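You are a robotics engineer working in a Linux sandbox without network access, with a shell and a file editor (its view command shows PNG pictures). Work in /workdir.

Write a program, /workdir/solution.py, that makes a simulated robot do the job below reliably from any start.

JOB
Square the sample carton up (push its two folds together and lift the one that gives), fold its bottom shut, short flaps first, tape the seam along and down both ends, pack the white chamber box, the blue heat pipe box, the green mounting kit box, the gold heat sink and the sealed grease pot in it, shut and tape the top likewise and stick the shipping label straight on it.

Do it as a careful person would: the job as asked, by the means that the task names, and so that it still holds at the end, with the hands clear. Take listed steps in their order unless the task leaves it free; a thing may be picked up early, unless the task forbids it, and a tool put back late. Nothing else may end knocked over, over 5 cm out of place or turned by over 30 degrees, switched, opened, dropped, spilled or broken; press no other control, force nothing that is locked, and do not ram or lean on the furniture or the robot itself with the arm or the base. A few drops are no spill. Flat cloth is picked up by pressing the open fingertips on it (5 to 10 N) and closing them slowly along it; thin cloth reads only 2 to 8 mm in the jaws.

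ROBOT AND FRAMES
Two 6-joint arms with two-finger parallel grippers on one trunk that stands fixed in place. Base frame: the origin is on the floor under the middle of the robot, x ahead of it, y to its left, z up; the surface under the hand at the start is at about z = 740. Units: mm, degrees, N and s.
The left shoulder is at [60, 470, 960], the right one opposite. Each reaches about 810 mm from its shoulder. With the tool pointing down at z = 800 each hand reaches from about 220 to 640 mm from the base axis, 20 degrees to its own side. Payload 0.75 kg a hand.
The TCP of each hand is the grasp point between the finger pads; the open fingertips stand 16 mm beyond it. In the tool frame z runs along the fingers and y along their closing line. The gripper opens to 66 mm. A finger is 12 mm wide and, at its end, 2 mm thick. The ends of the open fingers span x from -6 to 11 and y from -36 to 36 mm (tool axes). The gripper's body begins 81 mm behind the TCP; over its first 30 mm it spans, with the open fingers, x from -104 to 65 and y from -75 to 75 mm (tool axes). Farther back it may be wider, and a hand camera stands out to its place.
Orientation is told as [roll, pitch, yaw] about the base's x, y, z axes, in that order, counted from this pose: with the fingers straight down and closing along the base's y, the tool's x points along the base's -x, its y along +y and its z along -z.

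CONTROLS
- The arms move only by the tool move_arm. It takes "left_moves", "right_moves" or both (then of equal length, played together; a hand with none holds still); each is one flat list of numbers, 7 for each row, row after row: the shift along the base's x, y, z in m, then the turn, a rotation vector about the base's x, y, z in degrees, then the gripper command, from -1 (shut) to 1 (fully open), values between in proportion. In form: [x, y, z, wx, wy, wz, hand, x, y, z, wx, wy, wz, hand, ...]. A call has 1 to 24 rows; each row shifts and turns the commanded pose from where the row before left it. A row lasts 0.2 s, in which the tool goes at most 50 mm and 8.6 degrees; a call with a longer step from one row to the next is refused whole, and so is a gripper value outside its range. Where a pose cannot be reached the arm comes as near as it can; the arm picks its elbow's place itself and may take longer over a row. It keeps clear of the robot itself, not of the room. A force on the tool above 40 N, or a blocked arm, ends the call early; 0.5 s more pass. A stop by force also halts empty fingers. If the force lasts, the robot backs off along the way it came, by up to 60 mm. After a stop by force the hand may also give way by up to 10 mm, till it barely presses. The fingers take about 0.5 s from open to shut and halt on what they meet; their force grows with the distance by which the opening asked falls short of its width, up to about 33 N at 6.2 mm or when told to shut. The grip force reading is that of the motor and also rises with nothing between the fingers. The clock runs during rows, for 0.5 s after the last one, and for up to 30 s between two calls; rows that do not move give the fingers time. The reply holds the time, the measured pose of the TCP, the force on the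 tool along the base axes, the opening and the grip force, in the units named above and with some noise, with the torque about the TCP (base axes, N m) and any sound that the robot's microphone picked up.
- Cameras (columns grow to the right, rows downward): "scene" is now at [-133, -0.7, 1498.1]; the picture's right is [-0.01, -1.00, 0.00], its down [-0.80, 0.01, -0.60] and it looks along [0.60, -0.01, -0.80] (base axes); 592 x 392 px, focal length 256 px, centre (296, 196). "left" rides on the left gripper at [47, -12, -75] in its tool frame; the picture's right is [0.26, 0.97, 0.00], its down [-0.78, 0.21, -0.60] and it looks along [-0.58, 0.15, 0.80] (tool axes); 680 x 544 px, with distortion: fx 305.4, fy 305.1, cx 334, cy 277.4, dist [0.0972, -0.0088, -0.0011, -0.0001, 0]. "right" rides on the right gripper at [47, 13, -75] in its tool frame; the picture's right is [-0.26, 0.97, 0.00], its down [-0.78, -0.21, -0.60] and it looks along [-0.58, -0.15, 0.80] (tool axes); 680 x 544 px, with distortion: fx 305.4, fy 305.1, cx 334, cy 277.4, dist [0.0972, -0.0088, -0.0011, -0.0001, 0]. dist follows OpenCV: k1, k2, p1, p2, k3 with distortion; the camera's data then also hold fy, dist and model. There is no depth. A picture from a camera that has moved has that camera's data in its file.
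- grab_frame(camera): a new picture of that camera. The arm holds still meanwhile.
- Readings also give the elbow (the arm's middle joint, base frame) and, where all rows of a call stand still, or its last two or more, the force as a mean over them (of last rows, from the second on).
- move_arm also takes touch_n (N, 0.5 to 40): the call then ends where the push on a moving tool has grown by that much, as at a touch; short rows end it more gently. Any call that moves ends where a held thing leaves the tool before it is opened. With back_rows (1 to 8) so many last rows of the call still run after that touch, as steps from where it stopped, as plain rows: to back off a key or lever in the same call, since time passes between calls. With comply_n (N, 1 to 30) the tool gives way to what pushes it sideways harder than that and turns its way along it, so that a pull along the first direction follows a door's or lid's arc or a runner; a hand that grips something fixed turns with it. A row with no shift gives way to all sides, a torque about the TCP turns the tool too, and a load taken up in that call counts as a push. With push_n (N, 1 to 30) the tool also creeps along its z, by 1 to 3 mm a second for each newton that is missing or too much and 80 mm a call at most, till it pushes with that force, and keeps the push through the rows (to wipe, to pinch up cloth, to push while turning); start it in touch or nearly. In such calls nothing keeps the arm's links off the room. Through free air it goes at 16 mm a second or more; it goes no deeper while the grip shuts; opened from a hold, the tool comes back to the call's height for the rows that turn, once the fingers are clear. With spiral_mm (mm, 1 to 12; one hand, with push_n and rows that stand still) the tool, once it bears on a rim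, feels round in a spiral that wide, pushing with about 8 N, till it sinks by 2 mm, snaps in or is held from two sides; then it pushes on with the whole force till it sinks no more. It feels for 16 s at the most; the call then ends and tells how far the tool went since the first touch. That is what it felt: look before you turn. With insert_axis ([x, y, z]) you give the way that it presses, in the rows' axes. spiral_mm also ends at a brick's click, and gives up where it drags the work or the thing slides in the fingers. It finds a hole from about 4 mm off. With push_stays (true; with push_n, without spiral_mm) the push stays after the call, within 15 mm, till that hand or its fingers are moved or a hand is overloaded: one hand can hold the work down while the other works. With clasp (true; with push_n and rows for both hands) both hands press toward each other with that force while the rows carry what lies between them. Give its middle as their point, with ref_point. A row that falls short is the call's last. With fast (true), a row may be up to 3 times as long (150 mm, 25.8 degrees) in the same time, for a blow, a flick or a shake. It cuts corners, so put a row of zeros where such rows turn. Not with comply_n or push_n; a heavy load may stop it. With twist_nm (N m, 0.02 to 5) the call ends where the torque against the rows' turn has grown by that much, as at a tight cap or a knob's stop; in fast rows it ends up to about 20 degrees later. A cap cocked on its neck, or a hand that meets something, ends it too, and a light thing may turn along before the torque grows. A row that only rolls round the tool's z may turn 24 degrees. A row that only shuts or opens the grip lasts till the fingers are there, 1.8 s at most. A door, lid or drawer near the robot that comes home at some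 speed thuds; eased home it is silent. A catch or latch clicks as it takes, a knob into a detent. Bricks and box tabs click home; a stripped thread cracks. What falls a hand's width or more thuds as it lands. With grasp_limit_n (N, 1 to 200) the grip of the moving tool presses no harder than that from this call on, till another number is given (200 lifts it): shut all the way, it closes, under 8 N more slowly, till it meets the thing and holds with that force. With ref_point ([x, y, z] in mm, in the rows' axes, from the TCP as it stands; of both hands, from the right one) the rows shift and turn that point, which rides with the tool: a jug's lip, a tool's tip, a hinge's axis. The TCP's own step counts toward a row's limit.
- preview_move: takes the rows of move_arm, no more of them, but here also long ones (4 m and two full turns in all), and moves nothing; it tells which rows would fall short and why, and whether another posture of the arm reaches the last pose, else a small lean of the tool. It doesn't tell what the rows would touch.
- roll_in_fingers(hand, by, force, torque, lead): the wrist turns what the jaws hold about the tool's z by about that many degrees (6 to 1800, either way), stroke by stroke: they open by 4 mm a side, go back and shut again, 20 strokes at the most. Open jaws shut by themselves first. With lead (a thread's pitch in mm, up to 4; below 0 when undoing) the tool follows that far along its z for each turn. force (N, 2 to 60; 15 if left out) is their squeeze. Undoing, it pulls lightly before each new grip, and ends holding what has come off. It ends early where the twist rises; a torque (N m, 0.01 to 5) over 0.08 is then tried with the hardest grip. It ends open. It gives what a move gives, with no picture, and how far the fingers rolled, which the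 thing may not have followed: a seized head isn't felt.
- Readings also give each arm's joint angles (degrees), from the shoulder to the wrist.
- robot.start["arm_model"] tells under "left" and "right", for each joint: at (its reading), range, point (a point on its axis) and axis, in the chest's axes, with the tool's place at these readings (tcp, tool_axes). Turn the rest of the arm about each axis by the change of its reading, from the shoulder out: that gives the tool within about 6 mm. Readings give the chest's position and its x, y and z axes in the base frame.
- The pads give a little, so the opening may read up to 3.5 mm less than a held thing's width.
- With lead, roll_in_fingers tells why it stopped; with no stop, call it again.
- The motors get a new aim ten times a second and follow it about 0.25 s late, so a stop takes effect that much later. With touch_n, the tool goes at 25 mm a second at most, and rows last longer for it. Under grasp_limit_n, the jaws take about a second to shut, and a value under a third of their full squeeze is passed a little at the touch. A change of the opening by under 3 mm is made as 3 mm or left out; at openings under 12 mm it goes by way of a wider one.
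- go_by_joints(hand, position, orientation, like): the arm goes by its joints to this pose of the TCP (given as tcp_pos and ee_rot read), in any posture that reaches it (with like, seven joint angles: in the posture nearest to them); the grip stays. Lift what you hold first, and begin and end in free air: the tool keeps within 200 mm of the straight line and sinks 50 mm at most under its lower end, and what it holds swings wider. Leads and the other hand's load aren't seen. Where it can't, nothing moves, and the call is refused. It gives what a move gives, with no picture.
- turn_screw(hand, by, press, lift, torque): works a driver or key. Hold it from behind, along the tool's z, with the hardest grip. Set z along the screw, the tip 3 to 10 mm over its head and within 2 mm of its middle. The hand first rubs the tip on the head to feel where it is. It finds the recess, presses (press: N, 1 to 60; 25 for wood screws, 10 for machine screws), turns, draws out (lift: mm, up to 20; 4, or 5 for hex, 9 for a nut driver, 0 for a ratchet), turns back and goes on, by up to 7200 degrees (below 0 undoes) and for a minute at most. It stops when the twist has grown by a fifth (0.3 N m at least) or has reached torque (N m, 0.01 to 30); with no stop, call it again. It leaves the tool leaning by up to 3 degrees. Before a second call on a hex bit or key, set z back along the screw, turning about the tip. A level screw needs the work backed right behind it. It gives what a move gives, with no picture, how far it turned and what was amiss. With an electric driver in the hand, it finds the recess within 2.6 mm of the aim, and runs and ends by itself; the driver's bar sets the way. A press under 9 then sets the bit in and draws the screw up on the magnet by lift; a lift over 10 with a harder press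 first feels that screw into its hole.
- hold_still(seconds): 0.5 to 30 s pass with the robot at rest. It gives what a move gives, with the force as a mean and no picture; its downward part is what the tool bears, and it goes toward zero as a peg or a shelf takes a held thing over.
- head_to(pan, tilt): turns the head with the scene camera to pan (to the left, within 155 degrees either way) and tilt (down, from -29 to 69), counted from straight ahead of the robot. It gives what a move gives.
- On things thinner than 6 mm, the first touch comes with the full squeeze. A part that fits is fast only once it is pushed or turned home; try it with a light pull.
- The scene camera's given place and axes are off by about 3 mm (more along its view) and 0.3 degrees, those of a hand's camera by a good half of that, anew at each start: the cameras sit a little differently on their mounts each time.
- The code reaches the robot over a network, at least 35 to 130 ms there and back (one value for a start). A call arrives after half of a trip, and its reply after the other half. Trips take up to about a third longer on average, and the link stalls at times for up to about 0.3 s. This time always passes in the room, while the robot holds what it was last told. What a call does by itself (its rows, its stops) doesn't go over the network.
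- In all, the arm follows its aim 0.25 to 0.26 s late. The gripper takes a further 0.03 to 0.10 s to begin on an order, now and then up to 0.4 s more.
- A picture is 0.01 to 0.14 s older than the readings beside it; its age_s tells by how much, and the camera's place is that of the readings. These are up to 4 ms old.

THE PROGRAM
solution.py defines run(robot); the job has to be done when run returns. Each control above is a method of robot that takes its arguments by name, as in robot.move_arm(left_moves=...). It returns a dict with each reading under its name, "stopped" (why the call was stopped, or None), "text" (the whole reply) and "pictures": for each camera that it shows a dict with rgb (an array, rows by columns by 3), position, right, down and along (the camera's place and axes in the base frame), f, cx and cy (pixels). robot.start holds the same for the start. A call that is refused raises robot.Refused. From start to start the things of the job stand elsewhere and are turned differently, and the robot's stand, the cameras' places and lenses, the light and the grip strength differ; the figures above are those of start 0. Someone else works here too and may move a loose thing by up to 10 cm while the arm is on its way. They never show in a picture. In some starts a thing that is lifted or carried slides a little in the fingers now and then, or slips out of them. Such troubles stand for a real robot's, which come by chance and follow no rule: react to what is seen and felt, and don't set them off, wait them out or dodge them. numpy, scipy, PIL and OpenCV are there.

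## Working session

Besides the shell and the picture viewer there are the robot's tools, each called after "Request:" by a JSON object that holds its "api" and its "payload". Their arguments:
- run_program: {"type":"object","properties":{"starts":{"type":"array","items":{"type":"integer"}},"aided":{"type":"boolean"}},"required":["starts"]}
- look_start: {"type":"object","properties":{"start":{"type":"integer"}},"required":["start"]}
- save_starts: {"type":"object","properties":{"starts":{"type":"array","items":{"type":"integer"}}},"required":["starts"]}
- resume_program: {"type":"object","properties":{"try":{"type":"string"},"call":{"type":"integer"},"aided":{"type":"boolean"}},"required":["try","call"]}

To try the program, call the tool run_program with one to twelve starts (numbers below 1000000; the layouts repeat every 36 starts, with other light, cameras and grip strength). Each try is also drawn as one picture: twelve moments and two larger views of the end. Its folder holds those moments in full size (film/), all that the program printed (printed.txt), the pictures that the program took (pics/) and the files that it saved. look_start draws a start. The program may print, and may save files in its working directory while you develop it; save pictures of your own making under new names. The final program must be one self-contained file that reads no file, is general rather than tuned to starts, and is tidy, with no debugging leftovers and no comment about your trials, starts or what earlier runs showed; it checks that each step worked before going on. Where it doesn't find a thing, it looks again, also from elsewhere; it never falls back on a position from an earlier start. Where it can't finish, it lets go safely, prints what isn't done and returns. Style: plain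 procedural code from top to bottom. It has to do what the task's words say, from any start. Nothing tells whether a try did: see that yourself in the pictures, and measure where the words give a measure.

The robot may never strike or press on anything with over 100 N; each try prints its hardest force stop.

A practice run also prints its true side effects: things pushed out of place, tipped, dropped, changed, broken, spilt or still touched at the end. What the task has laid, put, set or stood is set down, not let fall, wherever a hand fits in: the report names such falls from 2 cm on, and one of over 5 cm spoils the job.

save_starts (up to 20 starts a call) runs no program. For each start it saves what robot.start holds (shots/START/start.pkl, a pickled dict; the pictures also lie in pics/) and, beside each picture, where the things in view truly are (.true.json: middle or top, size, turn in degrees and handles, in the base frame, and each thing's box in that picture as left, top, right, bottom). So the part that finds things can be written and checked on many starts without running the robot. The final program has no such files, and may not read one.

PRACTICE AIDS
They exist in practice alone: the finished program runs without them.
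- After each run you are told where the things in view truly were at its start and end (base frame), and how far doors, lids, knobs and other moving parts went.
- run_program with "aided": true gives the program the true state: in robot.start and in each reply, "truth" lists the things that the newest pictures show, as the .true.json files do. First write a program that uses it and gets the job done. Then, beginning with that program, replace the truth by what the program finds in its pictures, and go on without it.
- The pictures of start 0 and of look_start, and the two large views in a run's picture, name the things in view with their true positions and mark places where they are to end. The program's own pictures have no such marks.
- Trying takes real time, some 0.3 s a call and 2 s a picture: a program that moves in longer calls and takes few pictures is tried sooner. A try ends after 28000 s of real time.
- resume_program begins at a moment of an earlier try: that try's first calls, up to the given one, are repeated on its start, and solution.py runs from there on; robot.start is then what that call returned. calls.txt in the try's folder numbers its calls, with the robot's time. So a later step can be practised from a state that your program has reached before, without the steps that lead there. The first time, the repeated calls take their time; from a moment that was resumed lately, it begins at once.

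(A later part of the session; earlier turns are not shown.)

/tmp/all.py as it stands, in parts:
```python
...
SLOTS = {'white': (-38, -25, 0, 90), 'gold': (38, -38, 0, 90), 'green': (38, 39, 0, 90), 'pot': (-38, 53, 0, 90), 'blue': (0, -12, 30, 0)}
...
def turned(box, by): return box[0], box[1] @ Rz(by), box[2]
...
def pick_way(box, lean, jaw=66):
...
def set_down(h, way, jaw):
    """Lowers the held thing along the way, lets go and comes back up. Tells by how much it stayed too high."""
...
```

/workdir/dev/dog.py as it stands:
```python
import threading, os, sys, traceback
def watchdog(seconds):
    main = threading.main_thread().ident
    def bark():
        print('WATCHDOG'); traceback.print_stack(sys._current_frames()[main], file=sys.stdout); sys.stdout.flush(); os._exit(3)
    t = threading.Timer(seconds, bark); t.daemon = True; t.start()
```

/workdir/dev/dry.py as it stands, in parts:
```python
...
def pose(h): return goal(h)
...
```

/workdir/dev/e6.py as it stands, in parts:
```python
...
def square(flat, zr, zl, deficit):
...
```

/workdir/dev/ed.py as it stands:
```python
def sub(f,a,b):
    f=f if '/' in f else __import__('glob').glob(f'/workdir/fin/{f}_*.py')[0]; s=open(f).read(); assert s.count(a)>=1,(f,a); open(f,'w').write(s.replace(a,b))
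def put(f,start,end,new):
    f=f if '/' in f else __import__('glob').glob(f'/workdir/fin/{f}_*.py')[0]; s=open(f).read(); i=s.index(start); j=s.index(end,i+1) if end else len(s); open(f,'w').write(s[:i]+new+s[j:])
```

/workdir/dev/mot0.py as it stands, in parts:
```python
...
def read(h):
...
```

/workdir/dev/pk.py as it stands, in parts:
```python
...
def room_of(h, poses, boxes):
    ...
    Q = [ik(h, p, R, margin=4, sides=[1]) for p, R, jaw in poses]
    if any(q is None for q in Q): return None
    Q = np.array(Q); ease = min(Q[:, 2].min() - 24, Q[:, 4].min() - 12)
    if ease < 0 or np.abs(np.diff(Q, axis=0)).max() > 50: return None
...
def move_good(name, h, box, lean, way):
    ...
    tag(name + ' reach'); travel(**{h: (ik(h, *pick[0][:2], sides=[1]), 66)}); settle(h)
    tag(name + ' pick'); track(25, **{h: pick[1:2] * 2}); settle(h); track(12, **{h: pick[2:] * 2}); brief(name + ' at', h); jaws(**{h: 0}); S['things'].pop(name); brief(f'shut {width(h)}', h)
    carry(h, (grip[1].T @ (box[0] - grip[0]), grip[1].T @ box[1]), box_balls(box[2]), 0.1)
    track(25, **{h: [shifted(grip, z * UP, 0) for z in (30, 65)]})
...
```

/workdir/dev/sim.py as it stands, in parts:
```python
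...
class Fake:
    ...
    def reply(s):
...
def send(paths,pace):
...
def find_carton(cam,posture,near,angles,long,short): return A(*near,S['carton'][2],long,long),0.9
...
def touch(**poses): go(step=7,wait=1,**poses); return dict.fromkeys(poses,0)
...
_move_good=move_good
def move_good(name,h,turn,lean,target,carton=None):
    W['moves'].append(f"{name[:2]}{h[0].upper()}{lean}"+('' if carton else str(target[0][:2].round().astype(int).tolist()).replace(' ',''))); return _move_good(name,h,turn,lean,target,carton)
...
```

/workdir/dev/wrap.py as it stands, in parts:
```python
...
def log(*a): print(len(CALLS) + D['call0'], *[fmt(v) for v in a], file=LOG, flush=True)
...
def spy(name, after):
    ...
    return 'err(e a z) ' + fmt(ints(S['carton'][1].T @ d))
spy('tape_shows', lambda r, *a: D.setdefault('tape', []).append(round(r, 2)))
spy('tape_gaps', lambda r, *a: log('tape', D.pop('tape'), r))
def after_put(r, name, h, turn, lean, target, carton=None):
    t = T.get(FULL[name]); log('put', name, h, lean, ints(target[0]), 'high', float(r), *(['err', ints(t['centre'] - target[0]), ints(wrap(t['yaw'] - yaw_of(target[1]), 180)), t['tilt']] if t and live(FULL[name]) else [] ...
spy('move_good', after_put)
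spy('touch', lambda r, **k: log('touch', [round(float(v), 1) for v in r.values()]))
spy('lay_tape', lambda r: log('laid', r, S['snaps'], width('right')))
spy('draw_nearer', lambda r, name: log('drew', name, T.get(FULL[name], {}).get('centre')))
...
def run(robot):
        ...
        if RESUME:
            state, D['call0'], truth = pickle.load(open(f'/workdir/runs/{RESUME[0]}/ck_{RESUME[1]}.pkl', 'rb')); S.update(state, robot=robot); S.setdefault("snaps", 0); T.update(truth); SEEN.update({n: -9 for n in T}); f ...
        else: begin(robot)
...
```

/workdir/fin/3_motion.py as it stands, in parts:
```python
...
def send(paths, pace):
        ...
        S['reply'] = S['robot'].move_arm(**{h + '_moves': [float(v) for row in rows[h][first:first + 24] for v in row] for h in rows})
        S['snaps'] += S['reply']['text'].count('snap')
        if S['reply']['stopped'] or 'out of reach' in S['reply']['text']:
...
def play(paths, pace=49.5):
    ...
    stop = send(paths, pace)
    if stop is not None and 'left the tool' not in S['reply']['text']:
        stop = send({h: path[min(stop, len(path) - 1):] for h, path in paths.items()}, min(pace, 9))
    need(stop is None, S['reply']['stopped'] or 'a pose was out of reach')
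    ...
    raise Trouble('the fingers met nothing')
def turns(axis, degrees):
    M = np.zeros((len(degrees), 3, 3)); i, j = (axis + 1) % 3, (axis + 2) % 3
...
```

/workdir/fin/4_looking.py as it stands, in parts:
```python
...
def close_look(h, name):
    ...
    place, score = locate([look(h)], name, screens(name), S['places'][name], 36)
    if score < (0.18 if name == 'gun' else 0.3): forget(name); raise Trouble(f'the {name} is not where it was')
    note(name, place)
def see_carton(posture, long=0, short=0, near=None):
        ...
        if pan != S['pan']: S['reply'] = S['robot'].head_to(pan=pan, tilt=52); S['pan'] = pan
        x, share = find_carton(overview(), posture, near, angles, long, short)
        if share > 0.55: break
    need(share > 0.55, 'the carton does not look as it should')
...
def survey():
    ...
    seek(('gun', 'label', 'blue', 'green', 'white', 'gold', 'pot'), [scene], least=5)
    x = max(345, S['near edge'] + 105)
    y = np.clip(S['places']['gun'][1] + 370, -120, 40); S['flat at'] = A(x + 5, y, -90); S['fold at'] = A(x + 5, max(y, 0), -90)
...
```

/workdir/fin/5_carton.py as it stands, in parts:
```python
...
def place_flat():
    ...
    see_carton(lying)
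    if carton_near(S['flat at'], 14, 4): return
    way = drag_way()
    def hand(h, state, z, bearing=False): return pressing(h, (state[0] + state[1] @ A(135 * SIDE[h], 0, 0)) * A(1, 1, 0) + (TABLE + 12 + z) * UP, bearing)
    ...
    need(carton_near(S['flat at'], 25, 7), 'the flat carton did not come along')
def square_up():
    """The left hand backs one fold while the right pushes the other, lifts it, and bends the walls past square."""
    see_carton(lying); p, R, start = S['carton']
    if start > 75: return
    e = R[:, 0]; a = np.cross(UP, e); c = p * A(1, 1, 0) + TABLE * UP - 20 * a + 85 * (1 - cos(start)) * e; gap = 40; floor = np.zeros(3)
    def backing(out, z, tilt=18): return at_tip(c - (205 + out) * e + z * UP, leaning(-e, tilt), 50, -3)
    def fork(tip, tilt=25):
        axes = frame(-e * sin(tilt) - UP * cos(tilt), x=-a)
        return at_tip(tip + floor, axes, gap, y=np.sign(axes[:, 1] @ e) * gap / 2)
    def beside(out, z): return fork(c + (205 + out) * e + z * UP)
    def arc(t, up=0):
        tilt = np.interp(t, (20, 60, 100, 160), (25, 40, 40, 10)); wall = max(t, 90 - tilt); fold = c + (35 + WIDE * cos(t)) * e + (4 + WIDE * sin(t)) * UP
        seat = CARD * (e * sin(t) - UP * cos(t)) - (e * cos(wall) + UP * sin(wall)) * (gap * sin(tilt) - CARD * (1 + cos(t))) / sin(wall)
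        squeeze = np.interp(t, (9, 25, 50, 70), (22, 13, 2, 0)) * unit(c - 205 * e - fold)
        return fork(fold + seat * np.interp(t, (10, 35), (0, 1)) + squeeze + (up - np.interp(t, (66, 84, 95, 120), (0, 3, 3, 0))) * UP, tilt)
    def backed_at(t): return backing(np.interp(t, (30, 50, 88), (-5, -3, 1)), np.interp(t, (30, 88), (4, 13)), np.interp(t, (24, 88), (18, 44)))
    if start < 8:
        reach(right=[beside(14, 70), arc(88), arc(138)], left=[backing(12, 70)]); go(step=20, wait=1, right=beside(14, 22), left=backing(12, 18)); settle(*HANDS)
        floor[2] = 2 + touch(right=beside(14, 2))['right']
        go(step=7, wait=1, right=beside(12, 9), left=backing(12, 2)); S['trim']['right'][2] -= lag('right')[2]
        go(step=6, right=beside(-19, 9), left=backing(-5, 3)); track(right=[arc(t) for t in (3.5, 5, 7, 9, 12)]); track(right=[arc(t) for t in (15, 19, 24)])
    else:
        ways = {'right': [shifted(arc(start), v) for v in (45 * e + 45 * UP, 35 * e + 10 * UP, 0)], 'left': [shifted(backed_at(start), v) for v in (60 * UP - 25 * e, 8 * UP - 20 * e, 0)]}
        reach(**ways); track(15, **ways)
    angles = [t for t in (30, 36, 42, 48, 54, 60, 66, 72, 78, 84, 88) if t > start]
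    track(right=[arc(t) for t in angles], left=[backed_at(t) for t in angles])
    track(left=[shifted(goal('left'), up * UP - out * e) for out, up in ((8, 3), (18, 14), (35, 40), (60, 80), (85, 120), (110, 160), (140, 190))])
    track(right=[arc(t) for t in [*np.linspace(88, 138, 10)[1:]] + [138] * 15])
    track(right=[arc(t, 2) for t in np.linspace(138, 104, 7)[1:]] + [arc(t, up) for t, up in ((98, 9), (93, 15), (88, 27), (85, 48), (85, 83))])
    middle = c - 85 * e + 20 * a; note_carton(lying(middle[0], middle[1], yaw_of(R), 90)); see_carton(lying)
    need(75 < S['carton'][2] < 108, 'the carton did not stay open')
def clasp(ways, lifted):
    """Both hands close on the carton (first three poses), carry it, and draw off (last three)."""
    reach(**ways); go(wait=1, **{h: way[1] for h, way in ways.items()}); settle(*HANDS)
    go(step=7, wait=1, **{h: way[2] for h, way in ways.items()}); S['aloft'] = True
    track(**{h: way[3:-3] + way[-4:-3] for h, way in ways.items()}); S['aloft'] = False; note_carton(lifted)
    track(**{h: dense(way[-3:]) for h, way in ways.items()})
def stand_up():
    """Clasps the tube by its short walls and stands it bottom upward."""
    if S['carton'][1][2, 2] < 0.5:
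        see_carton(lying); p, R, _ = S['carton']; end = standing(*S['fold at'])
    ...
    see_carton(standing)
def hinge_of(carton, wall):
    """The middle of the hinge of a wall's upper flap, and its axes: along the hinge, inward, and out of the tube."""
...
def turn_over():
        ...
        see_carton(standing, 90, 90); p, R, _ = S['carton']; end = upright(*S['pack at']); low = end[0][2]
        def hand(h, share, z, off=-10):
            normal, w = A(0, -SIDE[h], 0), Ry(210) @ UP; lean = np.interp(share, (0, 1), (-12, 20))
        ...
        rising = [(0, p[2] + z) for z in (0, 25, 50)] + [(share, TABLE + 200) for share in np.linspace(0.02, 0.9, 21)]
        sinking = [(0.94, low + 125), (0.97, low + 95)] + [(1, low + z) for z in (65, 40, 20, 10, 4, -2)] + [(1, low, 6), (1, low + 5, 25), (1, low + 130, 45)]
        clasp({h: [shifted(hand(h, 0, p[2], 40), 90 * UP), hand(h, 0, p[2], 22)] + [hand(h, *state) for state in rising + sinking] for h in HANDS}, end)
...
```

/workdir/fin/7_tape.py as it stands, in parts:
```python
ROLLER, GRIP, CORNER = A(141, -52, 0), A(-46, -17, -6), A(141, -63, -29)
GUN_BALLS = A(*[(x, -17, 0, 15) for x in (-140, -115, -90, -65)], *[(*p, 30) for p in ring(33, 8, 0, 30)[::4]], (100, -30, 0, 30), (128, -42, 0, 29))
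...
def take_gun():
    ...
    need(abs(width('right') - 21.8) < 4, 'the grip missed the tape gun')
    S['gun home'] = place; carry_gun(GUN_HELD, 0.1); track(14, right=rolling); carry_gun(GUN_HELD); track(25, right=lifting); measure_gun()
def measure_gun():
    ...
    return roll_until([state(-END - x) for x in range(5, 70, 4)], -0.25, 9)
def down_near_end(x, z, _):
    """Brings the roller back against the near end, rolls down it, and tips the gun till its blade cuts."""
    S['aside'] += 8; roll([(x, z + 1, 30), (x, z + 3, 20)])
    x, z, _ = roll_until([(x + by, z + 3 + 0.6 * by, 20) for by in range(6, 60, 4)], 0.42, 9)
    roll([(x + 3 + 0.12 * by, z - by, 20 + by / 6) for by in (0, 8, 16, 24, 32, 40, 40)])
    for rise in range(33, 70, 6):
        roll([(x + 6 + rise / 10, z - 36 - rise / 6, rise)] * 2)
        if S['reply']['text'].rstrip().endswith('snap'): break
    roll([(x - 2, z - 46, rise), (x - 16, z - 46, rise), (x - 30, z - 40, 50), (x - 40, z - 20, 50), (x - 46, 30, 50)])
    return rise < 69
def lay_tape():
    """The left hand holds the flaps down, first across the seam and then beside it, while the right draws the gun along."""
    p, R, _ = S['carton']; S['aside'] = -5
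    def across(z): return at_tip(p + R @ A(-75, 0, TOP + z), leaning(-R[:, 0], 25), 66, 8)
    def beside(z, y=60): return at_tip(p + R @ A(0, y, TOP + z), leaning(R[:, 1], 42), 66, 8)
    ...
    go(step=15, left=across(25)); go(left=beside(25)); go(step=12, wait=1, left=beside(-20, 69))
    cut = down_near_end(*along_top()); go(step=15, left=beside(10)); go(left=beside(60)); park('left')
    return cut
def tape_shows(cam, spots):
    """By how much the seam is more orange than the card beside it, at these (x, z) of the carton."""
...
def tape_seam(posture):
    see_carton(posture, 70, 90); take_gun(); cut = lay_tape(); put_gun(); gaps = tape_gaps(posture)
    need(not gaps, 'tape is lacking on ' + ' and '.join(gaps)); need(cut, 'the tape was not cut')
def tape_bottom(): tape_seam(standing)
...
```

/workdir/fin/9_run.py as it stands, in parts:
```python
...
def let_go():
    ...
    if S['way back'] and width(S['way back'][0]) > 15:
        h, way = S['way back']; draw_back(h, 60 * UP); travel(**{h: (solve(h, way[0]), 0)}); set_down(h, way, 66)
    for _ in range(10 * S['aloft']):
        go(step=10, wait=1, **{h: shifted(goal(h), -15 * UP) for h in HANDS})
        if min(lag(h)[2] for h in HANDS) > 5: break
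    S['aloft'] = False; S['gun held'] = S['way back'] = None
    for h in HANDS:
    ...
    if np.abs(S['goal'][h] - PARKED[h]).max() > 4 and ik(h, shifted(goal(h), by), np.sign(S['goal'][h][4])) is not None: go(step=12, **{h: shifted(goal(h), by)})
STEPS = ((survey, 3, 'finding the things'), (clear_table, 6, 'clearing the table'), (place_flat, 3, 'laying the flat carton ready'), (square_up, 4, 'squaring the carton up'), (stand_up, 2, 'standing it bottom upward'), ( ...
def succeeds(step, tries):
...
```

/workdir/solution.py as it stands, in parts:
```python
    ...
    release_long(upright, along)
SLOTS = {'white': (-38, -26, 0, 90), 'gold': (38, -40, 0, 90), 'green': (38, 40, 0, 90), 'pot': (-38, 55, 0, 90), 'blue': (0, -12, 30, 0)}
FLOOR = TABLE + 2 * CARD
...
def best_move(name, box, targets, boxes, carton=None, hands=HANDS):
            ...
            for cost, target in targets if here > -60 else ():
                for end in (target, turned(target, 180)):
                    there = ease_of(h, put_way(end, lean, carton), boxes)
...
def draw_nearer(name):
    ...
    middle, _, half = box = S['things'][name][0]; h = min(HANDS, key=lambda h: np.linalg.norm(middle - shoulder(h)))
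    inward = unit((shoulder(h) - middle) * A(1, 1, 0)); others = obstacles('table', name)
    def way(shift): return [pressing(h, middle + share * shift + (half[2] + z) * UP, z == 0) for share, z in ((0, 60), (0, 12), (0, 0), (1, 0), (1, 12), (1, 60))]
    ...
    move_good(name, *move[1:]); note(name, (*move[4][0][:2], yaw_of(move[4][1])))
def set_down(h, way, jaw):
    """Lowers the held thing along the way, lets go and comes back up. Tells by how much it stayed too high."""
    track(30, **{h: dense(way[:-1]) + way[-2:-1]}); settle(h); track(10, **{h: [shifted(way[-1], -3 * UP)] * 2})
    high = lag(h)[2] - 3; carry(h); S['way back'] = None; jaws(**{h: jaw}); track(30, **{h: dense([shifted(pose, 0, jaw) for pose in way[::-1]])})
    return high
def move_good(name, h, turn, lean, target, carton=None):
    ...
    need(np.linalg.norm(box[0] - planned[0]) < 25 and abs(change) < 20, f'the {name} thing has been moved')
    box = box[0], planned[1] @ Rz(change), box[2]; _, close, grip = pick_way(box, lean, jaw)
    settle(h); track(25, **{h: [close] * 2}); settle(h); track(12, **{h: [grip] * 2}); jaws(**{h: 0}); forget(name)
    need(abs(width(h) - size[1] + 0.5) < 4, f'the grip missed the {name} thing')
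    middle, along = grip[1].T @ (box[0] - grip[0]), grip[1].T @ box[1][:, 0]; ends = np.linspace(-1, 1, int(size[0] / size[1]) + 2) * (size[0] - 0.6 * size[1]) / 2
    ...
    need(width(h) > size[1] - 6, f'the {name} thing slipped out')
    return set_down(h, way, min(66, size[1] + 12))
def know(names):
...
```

```bash
cd /workdir; (cat dev/dog.py fin/[1-9]_*.py; cat <<'E'
def run(robot):
    watchdog(600); begin(robot); out=open('log.txt','w'); S['things']['carton']=[]; park('left','right')
    def probe(h,pose,bend,tag):
        jump(h,ik(h,pose,bend)); t=robot.preview_move(**{h+'_moves':[0,0,-0.006,0,0,0,1]*24})['text']
        m=re.search(r'row (\d+)',t); print(tag,'aim',S['aim'][h][0].round(),'goal',pose[0].round(),'first',m and m[1],t[:200].replace('\n',' '),file=out,flush=True)
    for x,yaw in ((210,0),(210,90),(235,90),(250,90),(265,90),(240,117),(230,180),(260,180)):
        probe('left',(A(x,275,910),Rz(yaw-180*(yaw==180))@Rz(180*(yaw==180)-5*(yaw==180)-70*(yaw==180)*0)@DOWN if yaw!=180 else Rz(-178)@DOWN,66) if yaw!=180 else (A(x,275,910),Rz(-150)@DOWN,66),1,(x,yaw))
    jump('left',PARKED['left'])
    S['carton']=upright(340,10,-25); S['gun held']=A(-55,-8,-8,-1); S['aside']=3
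    for rise in (12,20,27,33): probe('right',gun_at(-END+5,45,rise),-1,rise)
E
) > solution.py
```

```text
(no output)
```

Request:
{"api": "run_program", "payload": {"starts": [0], "aided": true}}

```text
start 0: the program ran to its end; ended at 28 s after 29 calls; force stops 0; side effects: none; picture: runs/031_start0/film.png
truly, at the start (base frame, mm): sample carton middle [404.0, -34.0, 742.0], turned -72.0 degrees; white chamber box middle [250.0, 243.0, 754.0], turned -126.0 degrees; sample carton inside top [362.0, -47.0, 828.0], turned -72.0 degrees; blue heat pipe box middle [433.0, 216.0, 753.0], turned -177.0 degrees; green mounting kit box middle [607.0, -48.0, 755.0], turned -88.0 degrees; gold heat sink middle [363.0, 372.0, 755.0], turned -146.0 degrees; sealed grease pot middle [579.0, 124.0, 757.0], turned -157.0 degrees; shipping label middle [605.0, -424.0, 815.0], turned -77.0 degrees; sample carton front bottom flap middle [315.0, -62.0, 742.0], turned to 0.0 degrees (shut 90.0, open 0.0); sample carton back bottom flap middle [367.0, -224.0, 752.0], turned to 0.0 degrees (shut 90.0, open 0.0); sample carton left bottom flap middle [308.0, -28.0, 749.0], turned to 0.0 degrees (shut 90.0, open 0.0); sample carton back wall middle [456.0, -195.0, 752.0], turned to 178.0 degrees (shut 90.0, open 0.0); sample carton left wall middle [394.0, 0.0, 749.0], turned to 2.0 degrees (shut 90.0, open 0.0); sample carton front top flap middle [494.0, -5.0, 742.0], turned to 0.0 degrees (shut 90.0, open 0.0); sample carton left top flap middle [479.0, 27.0, 749.0], turned to 0.0 degrees (shut 90.0, open 0.0); sample carton back top flap middle [546.0, -167.0, 752.0], turned to 0.0 degrees (shut 90.0, open 0.0)
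truly, at the end (base frame, mm): sample carton middle [404.0, -34.0, 742.0], turned -72.0 degrees; white chamber box middle [250.0, 243.0, 754.0], turned -126.0 degrees; sample carton inside top [362.0, -47.0, 828.0], turned -72.0 degrees; blue heat pipe box middle [433.0, 216.0, 753.0], turned -177.0 degrees; green mounting kit box middle [607.0, -48.0, 755.0], turned -88.0 degrees; gold heat sink middle [363.0, 372.0, 755.0], turned -146.0 degrees; sealed grease pot middle [579.0, 124.0, 757.0], turned -157.0 degrees; shipping label middle [605.0, -424.0, 815.0], turned -77.0 degrees; sample carton left bottom flap middle [308.0, -28.0, 749.0], turned to 0.0 degrees (shut 90.0, open 0.0); sample carton front bottom flap middle [315.0, -62.0, 742.0], turned to 0.0 degrees (shut 90.0, open 0.0); sample carton left wall middle [394.0, 0.0, 749.0], turned to 2.0 degrees (shut 90.0, open 0.0)
truly, parts that move: sample carton front bottom flap turns from 90 (shut) to 0 (open) degrees: 0 at the start, 0 to 0 on the way, 0 at the end; sample carton back bottom flap turns from 90 (shut) to 0 (open) degrees: 0 at the start, 0 to 0 on the way, 0 at the end; sample carton left bottom flap turns from 90 (shut) to 0 (open) degrees: 0 at the start, 0 to 0 on the way, 0 at the end; sample carton back wall turns from 90 (shut) to 0 (open) degrees: 178 at the start, 178 to 178 on the way, 178 at the end; sample carton left wall turns from 90 (shut) to 0 (open) degrees: 2 at the start, 2 to 2 on the way, 2 at the end; sample carton front top flap turns from 90 (shut) to 0 (open) degrees: 0 at the start, 0 to 0 on the way, 0 at the end; sample carton left top flap turns from 90 (shut) to 0 (open) degrees: 0 at the start, 0 to 0 on the way, 0 at the end; sample carton back top flap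 turns from 90 (shut) to 0 (open) degrees: 0 at the start, 0 to 0 on the way, 0 at the end
```

```bash
cd /workdir; cut -c1-260 runs/031_start0/log.txt
```

```text
(210, 0) aim [208. 276. 907.] goal [210. 275. 910.] first 24 left hand would fall short: row 24 (row 24: the arm would meet the robot's body; short by 4.0 mm and 0.0 degrees; no clear posture reaches the last pose from here; it does with the tool turned by [-1
(210, 90) aim [211. 274. 913.] goal [210. 275. 910.] first 11 left hand would fall short: row 11, 12, 13, 14, 15, 16, 17, 18, 19, 20, 21, 22, 23, 24 (row 11: the arm would meet the robot's body; short by 6.0 mm and 0.0 degrees; no clear posture reaches the las
(235, 90) aim [239. 272. 912.] goal [235. 275. 910.] first None every row is in reach
(250, 90) aim [253. 274. 912.] goal [250. 275. 910.] first None every row is in reach
(265, 90) aim [268. 274. 912.] goal [265. 275. 910.] first None every row is in reach
(240, 117) aim [239. 274. 916.] goal [240. 275. 910.] first 21 left hand would fall short: row 21, 22, 23, 24 (row 21: the arm would meet the robot's body; short by 6.0 mm and 0.0 degrees; no clear posture reaches the last pose from here; it does with the tool
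(230, 180) aim [229. 274. 915.] goal [230. 275. 910.] first 22 left hand would fall short: row 22, 23, 24 (row 22: the arm would meet the robot's body; short by 6.0 mm and 0.0 degrees; no clear posture reaches the last pose from here; it does with the tool tur
(260, 180) aim [263. 274. 912.] goal [260. 275. 910.] first None every row is in reach
12 aim [ 70. 149. 973.] goal [ 71. 147. 965.] first 10 right hand would fall short: row 10, 11, 12, 13, 14, 15, 16, 17, 18, 19, 20, 21, 22, 23, 24 (row 10: the arm would meet the robot's body; short by 5.0 mm and 0.0 degrees; no clear posture reaches the 
20 aim [  84.  139. 1015.] goal [ 83. 142. 990.] first 17 right hand would fall short: row 17, 18, 19, 20, 21, 22, 23, 24 (row 17: the arm would meet the robot's body; short by 6.0 mm and 0.0 degrees; no clear posture reaches the last pose from here)
27 aim [  97.  133. 1034.] goal [  95.  136. 1010.] first 20 right hand would fall short: row 20, 21, 22, 23, 24 (row 20: the arm would meet the robot's body; short by 5.0 mm and 0.0 degrees; no clear posture reaches the last pose from here; it does with the t
33 aim [ 109.  126. 1050.] goal [ 107.  131. 1026.] first 23 right hand would fall short: row 23, 24 (row 23: the arm would meet the robot's body; short by 6.0 mm and 0.0 degrees; no clear posture reaches the last pose from here; it does with the tool turned b
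```

```bash
cd /workdir; (cat dev/dog.py fin/[1-9]_*.py; cat <<'E'
def run(robot):
    watchdog(600); begin(robot); out=open('log.txt','w'); S['things']['carton']=[]; park('left','right')
    for y in (275, 150):
      for yaw in range(-150,181,30) if y==275 else (0,60,90,120):
        q=ik('left',(A(300,y,860),Rz(yaw+0.1)@DOWN,66))
        if q is None: continue
        jump('left',q); p=S['aim']['left'][0]; res=[]
        for z in (765,775,785,795,810,830):
            t=robot.preview_move(left_moves=[float(v) for v in (A(290,y,z)-p)/1000]+[0,0,0,1]+[-0.005,0,0,0,0,0,1]*23)['text']
            m=re.search(r'row (\d+)',t); res.append(m and 290-5*(int(m[1])-2))
        print(y,yaw,'least free x',res,file=out,flush=True)
E
) > solution.py
```

```text
(no output)
```

Request:
{"api": "run_program", "payload": {"starts": [0], "aided": true}}

```text
start 0: the program ran to its end; ended at 44 s after 116 calls; force stops 0; side effects: none; picture: runs/032_start0/film.png
truly, at the start (base frame, mm): sample carton middle [404.0, -34.0, 742.0], turned -72.0 degrees; white chamber box middle [250.0, 243.0, 754.0], turned -126.0 degrees; sample carton inside top [362.0, -47.0, 828.0], turned -72.0 degrees; blue heat pipe box middle [433.0, 216.0, 753.0], turned -177.0 degrees; green mounting kit box middle [607.0, -48.0, 755.0], turned -88.0 degrees; gold heat sink middle [363.0, 372.0, 755.0], turned -146.0 degrees; sealed grease pot middle [579.0, 124.0, 757.0], turned -157.0 degrees; shipping label middle [605.0, -424.0, 815.0], turned -77.0 degrees; sample carton front bottom flap middle [315.0, -62.0, 742.0], turned to 0.0 degrees (shut 90.0, open 0.0); sample carton back bottom flap middle [367.0, -224.0, 752.0], turned to 0.0 degrees (shut 90.0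, open 0.0); sample carton left bottom flap middle [308.0, -28.0, 749.0], turned to 0.0 degrees (shut 90.0, open 0.0); sample carton back wall middle [456.0, -195.0, 752.0], turned to 178.0 degrees (shut 90.0, open 0.0); sample carton left wall middle [394.0, 0.0, 749.0], turned to 2.0 degrees (shut 90.0, open 0.0); sample carton front top flap middle [494.0, -5.0, 742.0], turned to 0.0 degrees (shut 90.0, open 0.0); sample carton left top flap middle [479.0, 27.0, 749.0], turned to 0.0 degrees (shut 90.0, open 0.0); sample carton back top flap middle [546.0, -167.0, 752.0], turned to 0.0 degrees (shut 90.0, open 0.0)
truly, at the end (base frame, mm): sample carton middle [404.0, -34.0, 742.0], turned -72.0 degrees; white chamber box middle [250.0, 243.0, 754.0], turned -126.0 degrees; sample carton inside top [362.0, -47.0, 828.0], turned -72.0 degrees; blue heat pipe box middle [433.0, 216.0, 753.0], turned -177.0 degrees; green mounting kit box middle [607.0, -48.0, 755.0], turned -88.0 degrees; gold heat sink middle [363.0, 372.0, 755.0], turned -146.0 degrees; sealed grease pot middle [579.0, 124.0, 757.0], turned -157.0 degrees; shipping label middle [605.0, -424.0, 815.0], turned -77.0 degrees; sample carton left wall middle [394.0, 0.0, 749.0], turned to 2.0 degrees (shut 90.0, open 0.0); sample carton left bottom flap middle [308.0, -28.0, 749.0], turned to 0.0 degrees (shut 90.0, open 0.0); sample carton left top flap middle [479.0, 27.0, 749.0], turned to 0.0 degrees (shut 90.0, open 0.0); sample carton front bottom flap middle [315.0, -62.0, 742.0], turned to 0.0 degrees (shut 90.0, open 0.0); sample carton front top flap middle [494.0, -5.0, 742.0], turned to 0.0 degrees (shut 90.0, open 0.0); red tape gun middle [369.0, -481.0, 769.0], turned 10.0 degrees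; sample carton back bottom flap middle [367.0, -224.0, 752.0], turned to 0.0 degrees (shut 90.0, open 0.0); sample carton back wall middle [456.0, -195.0, 752.0], turned to 178.0 degrees (shut 90.0, open 0.0)
truly, parts that move: sample carton front bottom flap turns from 90 (shut) to 0 (open) degrees: 0 at the start, 0 to 0 on the way, 0 at the end; sample carton back bottom flap turns from 90 (shut) to 0 (open) degrees: 0 at the start, 0 to 0 on the way, 0 at the end; sample carton left bottom flap turns from 90 (shut) to 0 (open) degrees: 0 at the start, 0 to 0 on the way, 0 at the end; sample carton back wall turns from 90 (shut) to 0 (open) degrees: 178 at the start, 178 to 178 on the way, 178 at the end; sample carton left wall turns from 90 (shut) to 0 (open) degrees: 2 at the start, 2 to 2 on the way, 2 at the end; sample carton front top flap turns from 90 (shut) to 0 (open) degrees: 0 at the start, 0 to 0 on the way, 0 at the end; sample carton left top flap turns from 90 (shut) to 0 (open) degrees: 0 at the start, 0 to 0 on the way, 0 at the end; sample carton back top flap turns from 90 (shut) to 0 (open) degrees: 0 at the start, 0 to 0 on the way, 0 at the end
```

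```bash
cd /workdir; cut -c1-260 runs/032_start0/log.txt
```

```text
275 -150 least free x [230, 230, 230, 225, 215, 205]
275 -120 least free x [245, 245, 240, 240, 230, 220]
275 -90 least free x [240, 240, 240, 235, 230, 220]
275 -60 least free x [245, 245, 245, 240, 230, 220]
275 -30 least free x [230, 230, 230, 225, 220, 210]
275 0 least free x [235, 205, 205, 200, 195, 190]
275 30 least free x [230, 230, 230, 225, 220, 210]
275 60 least free x [245, 245, 245, 240, 230, 220]
275 90 least free x [240, 240, 240, 235, 230, 220]
275 120 least free x [245, 245, 240, 240, 230, 220]
275 150 least free x [230, 230, 230, 225, 220, 205]
275 180 least free x [205, 205, 205, 200, 195, 190]
150 0 least free x [235, 205, 205, 200, 195, 190]
150 60 least free x [245, 245, 245, 240, 230, 220]
150 90 least free x [250, 240, 240, 235, 230, 220]
150 120 least free x [265, 265, 265, 265, 270, 270]
```

```bash
cd /workdir
cat > /tmp/e.py <<'E'
exec(open('/workdir/dev/ed.py').read())
sub('3',"S['snaps'] += S['reply']['text'].count('snap')","S['sounds'] += re.findall(r'\\b(rip|snap)\\b', S['reply']['text'])")
sub('3',"""    if stop is not None and 'left the tool' not in S['reply']['text']:
""","""    if stop is not None and not ('left the tool' in S['reply']['text'] and any(len(S['held'][h]) for h in paths)):
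""")
sub('3',"def turns(axis","""def land(depth, *hands):
    \"\"\"Lowers the hands, by depth at most, till what they hold stands on something. Tells how far they were sent.\"\"\"
    def borne(): return np.mean([lag(h)[2] + S['reply'][h + '_force'][2] / 4 for h in hands])
    start = {h: goal(h) for h in hands}; loose = borne(); down = 0
    while down < depth and borne() < loose + 4:
        down += 3
        if send({h: [(solve(h, shifted(start[h], -down * UP)), None)] * 2 for h in hands}, 10) is not None: break
    return down
def turns(axis""")
sub('9',"snaps=0","sounds=[]")
put('9',"    for _ in range(10 * S['aloft'])","    S['aloft'] = False; S['gun held']","""    if S['aloft']: land(min(goal(h)[0][2] for h in HANDS) - TABLE - 60, *HANDS)
""")
sub('9',"(place_flat, 3, 'laying the flat carton ready'), (square_up, 4,","(square_up, 6,")
# carton
sub('5',"    if carton_near(S['flat at'], 14, 4): return\n","    if S['carton'][2] > 8 or carton_near(S['flat at'], 14, 4): return\n")
put('5','def square_up','def hinge_of','''def square_up():
    """The left hand backs one fold while the right pushes the other, lifts it, and bends the walls past square."""
    place_flat(); p, R, start = S['carton']
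    if start > 75: return
    e = R[:, 0]; a = np.cross(UP, e); c = p * A(1, 1, 0) + TABLE * UP - 20 * a + 85 * (1 - cos(start)) * e; floor = np.zeros(3)
    def backing(out, z, tilt=18): return at_tip(c - (205 + out) * e + z * UP, leaning(-e, tilt), 50, -3)
    def fork(tip, tilt=25, gap=40):
        axes = frame(-e * sin(tilt) - UP * cos(tilt), x=-a)
        return at_tip(tip + floor, axes, gap, y=np.sign(axes[:, 1] @ e) * gap / 2)
    def beside(out, z): return fork(c + (205 + out) * e + z * UP)
    def arc(t, up=0, wider=0):
        fold = c + (35 - np.interp(t, (30, 70), (0, 5)) + WIDE * cos(t)) * e + (4 + WIDE * sin(t)) * UP
        press = 3 * (e * sin(t) - UP * cos(t)) - 12 * (e * cos(max(t, 62)) + UP * sin(max(t, 62)))
        squeeze = np.interp(t, (9, 25, 50, 70), (22, 13, 2, 0)) * unit(c - 205 * e - fold)
        tip = fold + press * np.interp(t, (10, 35), (0, 1)) + squeeze + up * UP
        return fork(tip, np.interp(t, (20, 60, 100, 160), (25, 40, 40, 10)), np.interp(t, (60, 84), (40, 16)) + wider)
    def backed_at(t): return backing(np.interp(t, (30, 50, 88), (-5, -3, 2)), np.interp(t, (30, 88), (4, 13)), np.interp(t, (24, 88), (18, 44)))
    def span():
        (left, L), (right, M) = (fk(h, joints(h)) for h in HANDS)
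        return np.linalg.norm(right + M @ A(0, 20 * np.sign(M[:, 1] @ e), 16) - left - 16 * L[:, 2])
    def crack_open():
        reach(right=[beside(14, 70), arc(88), arc(138)], left=[backing(12, 70)]); go(step=20, wait=1, right=beside(14, 22), left=backing(12, 18)); settle(*HANDS)
        floor[2] = 2 + touch(right=beside(14, 2))['right']
        go(step=7, wait=1, right=beside(12, 9), left=backing(12, 2)); S['trim']['right'][2] -= 0.6 * lag('right')[2]
        for _ in range(4):
            go(step=6, right=beside(-19, 9), left=backing(-5, 3)); miss = lag('right')[2] + 2.5
            if abs(miss) < 2: break
            go(step=7, wait=1, right=beside(12, 9), left=backing(2, 3)); S['trim']['right'][2] -= 0.8 * miss
        flat = span(); track(right=[arc(t) for t in (3.5, 5, 7, 9, 12)]); track(right=[arc(t) for t in (15, 19, 24)])
        track(right=[arc(t) for t in (30, 36)], left=[backed_at(t) for t in (30, 36)])
        if span() < flat - 7: return 36
        track(20, right=[arc(t) for t in (30, 24, 18, 12, 7)] + [beside(-10, 9), beside(14, 10)]); go(left=backing(12, 4))
        raise Trouble('the flat carton did not give')
    if start < 8: start = crack_open()
    else:
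        ways = {'right': [shifted(arc(start), v) for v in (45 * e + 45 * UP, 35 * e + 10 * UP, 0)], 'left': [shifted(backed_at(start), v) for v in (60 * UP - 25 * e, 8 * UP - 20 * e, 0)]}
        reach(**ways); track(15, **ways)
    angles = [t for t in (30, 36, 42, 48, 54, 60, 66, 72, 78, 84, 88) if t > start]
    track(right=[arc(t) for t in angles], left=[backed_at(t) for t in angles])
    track(left=[shifted(goal('left'), up * UP - out * e) for out, up in ((8, 3), (18, 14), (35, 40), (60, 80), (85, 120), (110, 160), (140, 190))])
    track(right=[arc(t) for t in [*np.linspace(88, 139, 10)[1:]] + [139] * 15])
    track(right=[arc(t, 2) for t in np.linspace(139, 104, 7)[1:]] + [arc(t, up, 14) for t, up in ((98, 6), (93, 11), (88, 20), (85, 40), (85, 75))])
    middle = c - 85 * e + 20 * a; note_carton(lying(middle[0], middle[1], yaw_of(R), 90)); see_carton(lying)
    need(75 < S['carton'][2] < 108, 'the carton did not stay open')
def clasp(ways, lifted):
    """Both hands close on the carton (first three poses), carry it to just over the table, land it, and draw off (last three)."""
    reach(**ways); go(wait=1, **{h: way[1] for h, way in ways.items()}); settle(*HANDS)
    go(step=7, wait=1, **{h: way[2] for h, way in ways.items()}); S['aloft'] = True
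    track(**{h: way[3:-3] + way[-4:-3] for h, way in ways.items()}); down = land(27, *HANDS); S['aloft'] = False; note_carton(lifted)
    track(**{h: dense([shifted(pose, (3 - down) * UP) for pose in way[-3:]]) for h, way in ways.items()})
def stand_up():
    """Clasps the tube by its short walls and stands it bottom upward."""
    if S['carton'][1][2, 2] < 0.5:
        see_carton(lying); p, R, _ = S['carton']; end = standing(*S['fold at'])
        halfway = A(*(p + end[0])[:2] / 2, TABLE + 182), Rz((yaw_of(R) + S['fold at'][2]) / 2) @ Rx(45), 90
        way = between([(p, R, 90), (p + 40 * UP, R, 90), halfway] + [standing(*S['fold at'], up=up) for up in (26, 16, 10)])
        def hand(h, carton, off, up=0):
            normal, w = A(SIDE[h], 0, 0), A(0, -0.9, 0.436); axes = carton[1] @ frame(w * sin(6) - normal * cos(6), x=w + 0.5 * normal)
            return at_tip(carton[0] + carton[1] @ (normal * (LONG / 2 + CARD + off) + A(0, 35, 0)) + up * UP, axes, 66, -3)
        clasp({h: [hand(h, way[0], 40, 70), hand(h, way[0], 22)] + [hand(h, state, -12) for state in way] + [hand(h, way[-1], *off) for off in ((6, 0), (25, 0), (45, 60))] for h in HANDS}, end)
    see_carton(standing)
''')
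sub('5',"def hand(h, share, z, off=-10):","def hand(h, share, z, off=-8.5):")
sub('5',"[(1, low + z) for z in (65, 40, 20, 10, 4, -2)] + [(1, low, 6), (1, low + 5, 25), (1, low + 130, 45)]","[(1, low + z) for z in (65, 40, 26, 18)] + [(1, low + 18, 6), (1, low + 23, 25), (1, low + 145, 45)]")
# goods
sub('6',"'green': (38, 40, 0, 90), 'pot': (-38, 55, 0, 90)","'green': (38, 40, 0, -90), 'pot': (-38, 55, 0, -90)")
sub('6',"""    if any(q is None for q in Q): return None
    Q = np.array(Q); room""","""    knuckles = np.array([p + corners(A(20, jaw / 2 + 24, 0), (0, 0, -30)) @ R.T for p, R, jaw in poses])
    if any(q is None for q in Q) or box_gap(knuckles, ROOM['robot']).min() < 9: return None
    Q = np.array(Q); room""")
sub('6',"for end in (target, turned(target, 180)):","for end in (target, turned(target, 180))[:1 if carton and abs(SLOTS[name][1]) > 30 else 2]:")
sub('6',"""\"\"\"Slides a thing that no hand can grip towards the nearer shoulder, under a fingertip.\"\"\"""","""\"\"\"Slides a thing that no hand can grip, under a fingertip, towards where the nearer arm works best.\"\"\"""")
sub('6',"inward = unit((shoulder(h) - middle) * A(1, 1, 0)); others","inward = unit(A(340, -400 * SIDE[h], middle[2]) - middle); others")
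put('6','def set_down','def move_good','''def set_down(h, way, jaw):
    """Lowers the held thing along the way till it stands, lets go and comes back up."""
    track(30, **{h: dense(way[:-1]) + way[-2:-1]}); settle(h); track(10, **{h: [shifted(way[-1], 7 * UP)] * 2}); land(15, h)
    carry(h); S['way back'] = None; jaws(**{h: jaw}); track(30, **{h: dense([shifted(pose, 0, jaw) for pose in [goal(h), *way[-2::-1]]])})
''')
sub('6',"    return set_down(h, way","    set_down(h, way")
sub('6',"_, close, grip = pick_way(box, lean, jaw)\n","_, close, grip = pick_way(box, lean, jaw); forget(name)\n")
sub('6',"jaws(**{h: 0}); forget(name)\n","jaws(**{h: 0})\n")
sub('4',"(0.18 if name == 'gun' else 0.3)","{'gun': 0.18, 'label': 0.3}.get(name, 0.4)")
sub('4',"""        x, share = find_carton(overview(), posture, near, angles, long, short)
""","""        scene = overview(); x, share = max((find_carton(scene, posture, near, angles, fold, short) for fold in np.atleast_1d(long)), key=lambda fit: fit[1])
""")
# tape
sub('7',"GRIP, CORNER = A(141, -52, 0), A(-46, -17, -6)","GRIP, CORNER = A(141, -52, 0), A(-44, -17, -6)")
sub('7',"see_carton(posture, 70, 90)","see_carton(posture, (52, 90), 90)")
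put('7','def down_near_end','def lay_tape','''def down_near_end(x, z, _):
    """Brings the roller back against the near end, rolls down it, and tips the gun till its blade cuts."""
    def low(x, z):
        """The state with the handle as low as the robot's platform allows; the lower, the less the gun is pried in the fingers."""
        return x, z, next(rise for rise in range(15, 60) if gun_at(x, z, rise)[0][2] > 924)
    S['aside'] += 8; roll([(x, z + 1, 28), low(x, z + 3)])
    x, z, _ = roll_until([low(x + by, z + 3 + 0.6 * by) for by in range(6, 60, 4)], 0.4, 9)
    states = [low(x, z - by) for by in (0, 8, 16, 24, 32, 42, 42)]; first = states[0][2]
    states = [(x + 3 + 0.45 * (rise - first), z, rise) for x, z, rise in states]; roll(states); x, z, rise = states[-1]
    for more in range(6, 48, 6):
        roll([(x + more / 6, z - more / 5, rise + more)] * 2)
        if S['sounds'][-1:] == ['snap']: break
    rise += more; roll([(x - 8, z - 8, rise), (x - 22, z - 8, rise), (x - 36, z - 2, 50), (x - 46, z + 18, 50), (x - 52, 30, 50)])
''')
sub('7',"cut = down_near_end(*along_top())","down_near_end(*along_top())")
sub('7',"park('left')\n    return cut\n","park('left')\n")
sub('7',"cut = lay_tape();","lay_tape();")
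sub('7',"need(cut, 'the tape was not cut')","need(S['sounds'][-1:] == ['snap'], 'the tape was not cut')")
sub('7',"    S['gun home'] = place; carry_gun","    if np.linalg.norm(S['gun home'][:2] - place[:2]) > 45: S['gun home'] = place\n    carry_gun")
sub('4',"    x = max(345, S['near edge'] + 105)","    S['gun home'] = S['places']['gun']; x = max(345, S['near edge'] + 105)")
W='/workdir/dev/wrap.py'
sub(W,"spy('lay_tape', lambda r: log('laid', r, S['snaps'], width('right')))","spy('lay_tape', lambda r: log('laid', ''.join(s[0] for s in S['sounds']), width('right')) or S['sounds'].__delitem__(slice(0, -1)))\nspy('land', lambda r, *a: log('land', r, [lag(h)[2] for h in a[1:]], [S['reply'][h + '_force'][2] for h in a[1:]]))")
sub(W,"'high', float(r), ","")
sub(W,"D.setdefault('tape', []).append(round(r, 2))","D.setdefault('tape', []).append(int(100 * r))")
sub(W,' S.setdefault("snaps", 0);','')
E
python3 /tmp/e.py; cat dev/all.sh; cat dev/sim.py | cut -c1-220
```

```text
#!/bin/bash
cd /workdir; export OMP_NUM_THREADS=1 OPENBLAS_NUM_THREADS=1; (timeout 570 python3 dev/sim.py ${1:-0:18} $3 > /tmp/s1.txt 2>&1 &  timeout 570 python3 dev/sim.py ${2:-18:36} $3 > /tmp/s2.txt 2>&1; wait); cat /tmp/s1.txt /tmp/s2.txt | grep -v "^{" | tr -d "'" | sed -E 's/ n[0-9]+ p[0-9]+//; s/ cpu[0-9]+//; s/ whL-?[0-9]+ goL-?[0-9]+ grL-?[0-9]+ poL-?[0-9]+ blL-?[0-9]+ / .. /; s/(..)L0\[[0-9,]+\]/\1/g'; date
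"""kinematic dry run of the final code: sim.py first last [steps]"""
exec(open('/workdir/dev/fv.py').read())
import traceback,signal
NAMES={'white':'white chamber box','blue':'blue heat pipe box','green':'green mounting kit box','gold':'gold heat sink','pot':'sealed grease pot','label':'shipping label','gun':'red tape gun'}
W={}
class Refused(Exception): pass
class Fake:
    Refused=Refused
    def __init__(s,st):
        s.start=pickle.load(open(f'/workdir/shots/{st}/start.pkl','rb')); s.t=0; s.n=0; s.pics=0
    def reply(s):
        r={'stopped':None,'text':'','time_s':s.t}; s.n+=1
        for h in HANDS:
            q=S['goal'][h]; r[h+'_joint angles']=np.insert(q*mirrored(h),2,0); p,R=fk(h,q); r[h+'_tcp_pos']=p; w=S['jaw'][h]; r[h+'_force']=[0,0,0]
            if w<10:
                if W['hold'].get(h) is None:
                    for n,pl in W['true'].items():
                        if n=='gun' and np.linalg.norm(solid(n,*pl)[0]+Rz(pl[2])@GRIP-p)<15: W['hold'][h]=21.8
                        if n in SIZES and np.linalg.norm(solid(n,*pl)[0]-p)<30 and n not in S['packed']: W['hold'][h]=SIZES[n][1]
                w=W['hold'].get(h) or w
            else: W['hold'][h]=None
            r[h+'_width']=w
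        return r
    def move_arm(s,**kw):
        for k,v in kw.items():
            if not k.endswith('moves'): continue
            v=np.array(v).reshape(-1,7); assert len(v)<=24 and np.linalg.norm(v[:,:3],axis=1).max()<=0.05 and np.linalg.norm(v[:,3:6],axis=1).max()<=8.6; n=len(v)
        s.t+=0.2*n+0.6; return s.reply()
    def go_by_joints(s,**kw): s.t+=1.5; r=s.reply(); return r
    def hold_still(s,seconds): s.t+=seconds; return s.reply()
    def head_to(s,**kw): s.t+=0.5; return s.reply()
_jump=jump
def jump(h,q): _jump(h,q); S['reply']=S['robot'].reply()
_send=send
def send(paths,pace):
    n=max(len(p) for p in paths.values()); Q={h:np.array([S['goal'][h]]+[paths[h][min(i,len(paths[h])-1)][0] if h in paths else S['goal'][h] for i in range(n)]) for h in HANDS}
    r=_send(paths,pace); who=[f.name for f in traceback.extract_stack() if f.name not in ('send','play','track','go','travel','reach','park','succeeds','run','<module>','main','timed','view','jaws','<lambda>')][-1]
    for h in paths:
        for name,b in {**ROOM,**S['things']}.items():
            if not b: continue
            touching=name in ('carton','table') or (name in SIZES and who in ('move_good','set_down','draw_nearer')) or (name=='gun' and 'gun' in who) or (name=='label' and 'label' in who)
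            c=clearance(h,Q[h],b,None,not touching).min()
            if c<(-4 if name=='carton' else 2): key=f'{who}:{h[0]}-{name}'; W['bad'][key]=min(W['bad'].get(key,99),round(c))
        if np.abs(Q[h][:,4]).min()<4 and Q[h][0,4]*Q[h][-1,4]>0: W['bad'][f'{who}:{h[0]}-q5']=round(np.abs(Q[h][:,4]).min())
        if Q[h][:,2].min()<22: W['bad'][f'{who}:{h[0]}-q3']=round(Q[h][:,2].min())
    g=arms_gap(*(balls(h,Q[h]) for h in HANDS)).min()
    if g<5: W['bad'][f'{who}:arms']=min(round(g),W['bad'].get(f'{who}:arms',99))
    return r
def look(name): S['robot'].pics+=1; return {'name':name}
def find_leaflet(cam): return W['leaflet']
def find_flat(cam): return W['flat']
def find_table(cam): return W['edges']
def fit_outline(scene,guess,*a,**k): return A(*guess),0.9
def find_carton(cam,posture,near,angles,long,short): return A(*near,S['carton'][2],long,long),0.9
def locate(cams,name,hide,near=None,by=45,floor=TABLE): return (W['true'][name] if name in W['true'] else A(0,0,0)),2.0
def find_held_gun(cam,guess): return A(-51,-5,-5,0),0.2
def tape_shows(*a): return 1
def touch(**poses): go(step=7,wait=1,**poses); return dict.fromkeys(poses,0)
def twist(): W['tw']=W.get('tw',0)+1; return 1 if W['tw']%4==0 else -0.4
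_note=note
def note(name,place): _note(name,place); W['true'][name]=A(*place)
_move_good=move_good
def move_good(name,h,turn,lean,target,carton=None):
    W['moves'].append(f"{name[:2]}{h[0].upper()}{lean}"+('' if carton else str(target[0][:2].round().astype(int).tolist()).replace(' ',''))); return _move_good(name,h,turn,lean,target,carton)
_draw=draw_nearer
def draw_nearer(name):
    b=S['things'][name][0]; T=[]; g=globals(); tr=g['track']; g['track']=lambda *a,**k:(T.append(k),tr(*a,**k))
    try: _draw(name)
    finally: g['track']=tr
    w=list(T[-1].values())[0]; W['true'][name][:2]+=(w[-1][0]-w[0][0])[:2]; W['moves'].append(f"{name[:2]}DRAW{W['true'][name][:2].round()}")
_lp=label_plan
def label_plan():
    r=_lp(); t,take,lay=r[:3]; z=t[1].T@lay[0][1][:,2]; W['moves'].append(f"lab(t{np.degrees(np.arctan2(-z[0],np.hypot(z[1],z[2]))):.0f} p{np.degrees(np.arcsin(-take[0][1][2,2])):.0f}/{np.degrees(np.arctan2(-z[2],z[1])):
real={k:v for k,v in globals().items()}
def setup(st):
    T=truth(st); l=T['sample carton left wall']; yaw=T['sample carton inside']['yaw']
    cam=load(f'/workdir/shots/{st}/pics/000_scene.png')
    vis={}; exec(open('/workdir/fin/1_geometry.py').read()+open('/workdir/fin/2_vision.py').read(),vis)
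    W.update(flat=np.r_[A(*l['centre'][:2])+120*(Rz(yaw)@A(1,0,0))[:2],yaw],true={n:A(*T[f]['centre'][:2],T[f]['yaw']) for n,f in NAMES.items() if f in T},hold={},bad={},moves=[],leaflet=vis['find_leaflet'](cam))
    W['true'].setdefault('gun',A(*GUNS[st],10)); g=W['true']['gun']; W['edges']=max(226,g[0]-195),g[1]+965
GUNS=json.load(open('/workdir/dev/guns.json')) if os.path.exists('/workdir/dev/guns.json') else {}
GUNS={int(k):v for k,v in GUNS.items()}
def main(st,last=99):
    setup(st); S.clear(); rb=Fake(st); S['goal']={}; S['reply']=rb.start; t0=time.time()
    S.update(offset={h:np.zeros(6) for h in HANDS}); begin(rb); out=''
    for step,_,_ in STEPS[:last]:
        t=rb.t
        try: step()
        except Trouble as e: out+=f' FAIL {step.__name__}: {e} @{traceback.extract_tb(e.__traceback__)[-2].name}'; break
        finally: W.setdefault('times',{})[step.__name__]=round(rb.t-t)
    print(st,f"t{rb.t:.0f} n{rb.n} p{rb.pics} cpu{time.time()-t0:.0f}",' '.join(W['moves']),{k:v for k,v in W['bad'].items() if not (k.endswith('carton') and k.split(':')[0] in ('fold_short','fold_long','release_long','s
if __name__=='__main__':
    for st in map(int,sys.argv[1].split(',')) if ',' in sys.argv[1] else range(*map(int,sys.argv[1].split(':'))):
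        signal.alarm(400); main(st,int(sys.argv[2]) if len(sys.argv)>2 else 99)
    print(W['times'])
```

```bash
cd /workdir; cat > /tmp/e.py <<'E'
exec(open('/workdir/dev/ed.py').read())
P='/workdir/dev/sim.py'
put(P,'def twist():','_note=note','''_roll=roll
def roll(states):
    W['st']=states[-1]; _roll(states)
    if states[-1][0]<-100: S['sounds'].append('snap' if states[-1][2]>44 else 'rip')
def twist():
    x,z,rise=W['st']
    if rise>110: return -0.5 if x<END-12 and z<14 else 0
    if rise<32: return 0.6 if x>-END+6 else 0
    return -0.3 if x>-END-16 else 0
def land(depth,*hands): go(**{h:shifted(goal(h),-12*UP) for h in hands}); return 12
_need=need
def need(c,t): _need(c,t)
''')
sub(P,"s.t+=0.2*n+0.6; return s.reply()","s.t+=0.2*n+0.6; return s.reply()")
E
python3 /tmp/e.py; sed -i 's/span() < flat - 7/span() < flat - 7/' fin/5_carton.py; export OMP_NUM_THREADS=1; timeout 500 python3 dev/sim.py 0,1 2>&1 | cut -c1-900
```

```text
0 t513 n235 p46 cpu18 whL0[460,395] blL0[360,270] whL-5 goL10 grDRAW[ 551. -125.] grDRAW[ 493. -202.] grDRAW[ 434. -281.] grDRAW[ 374. -359.] {'land:l-carton': -8}  FAIL pack: the green thing could not be brought to the carton @need
1 t860 n398 p60 cpu14 whL15[335,470] blL0[360,370] poL0[435,470] goL0[510,395] grR-25[490,-50] grL25[435,270] whL5 goL10 grL5 poL10 blL0 lab(t-40 p11/10) {'roll:r-robot': -1} 
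{'survey': 76, 'clear_table': 120, 'square_up': 57, 'stand_up': 19, 'fold_short': 19, 'steer': 17, 'fold_long': 18, 'tape_bottom': 123, 'turn_over': 28, 'fold_out': 18, 'pack': 116, 'shut_top': 42, 'tape_top': 122, 'stick_label': 87}
```

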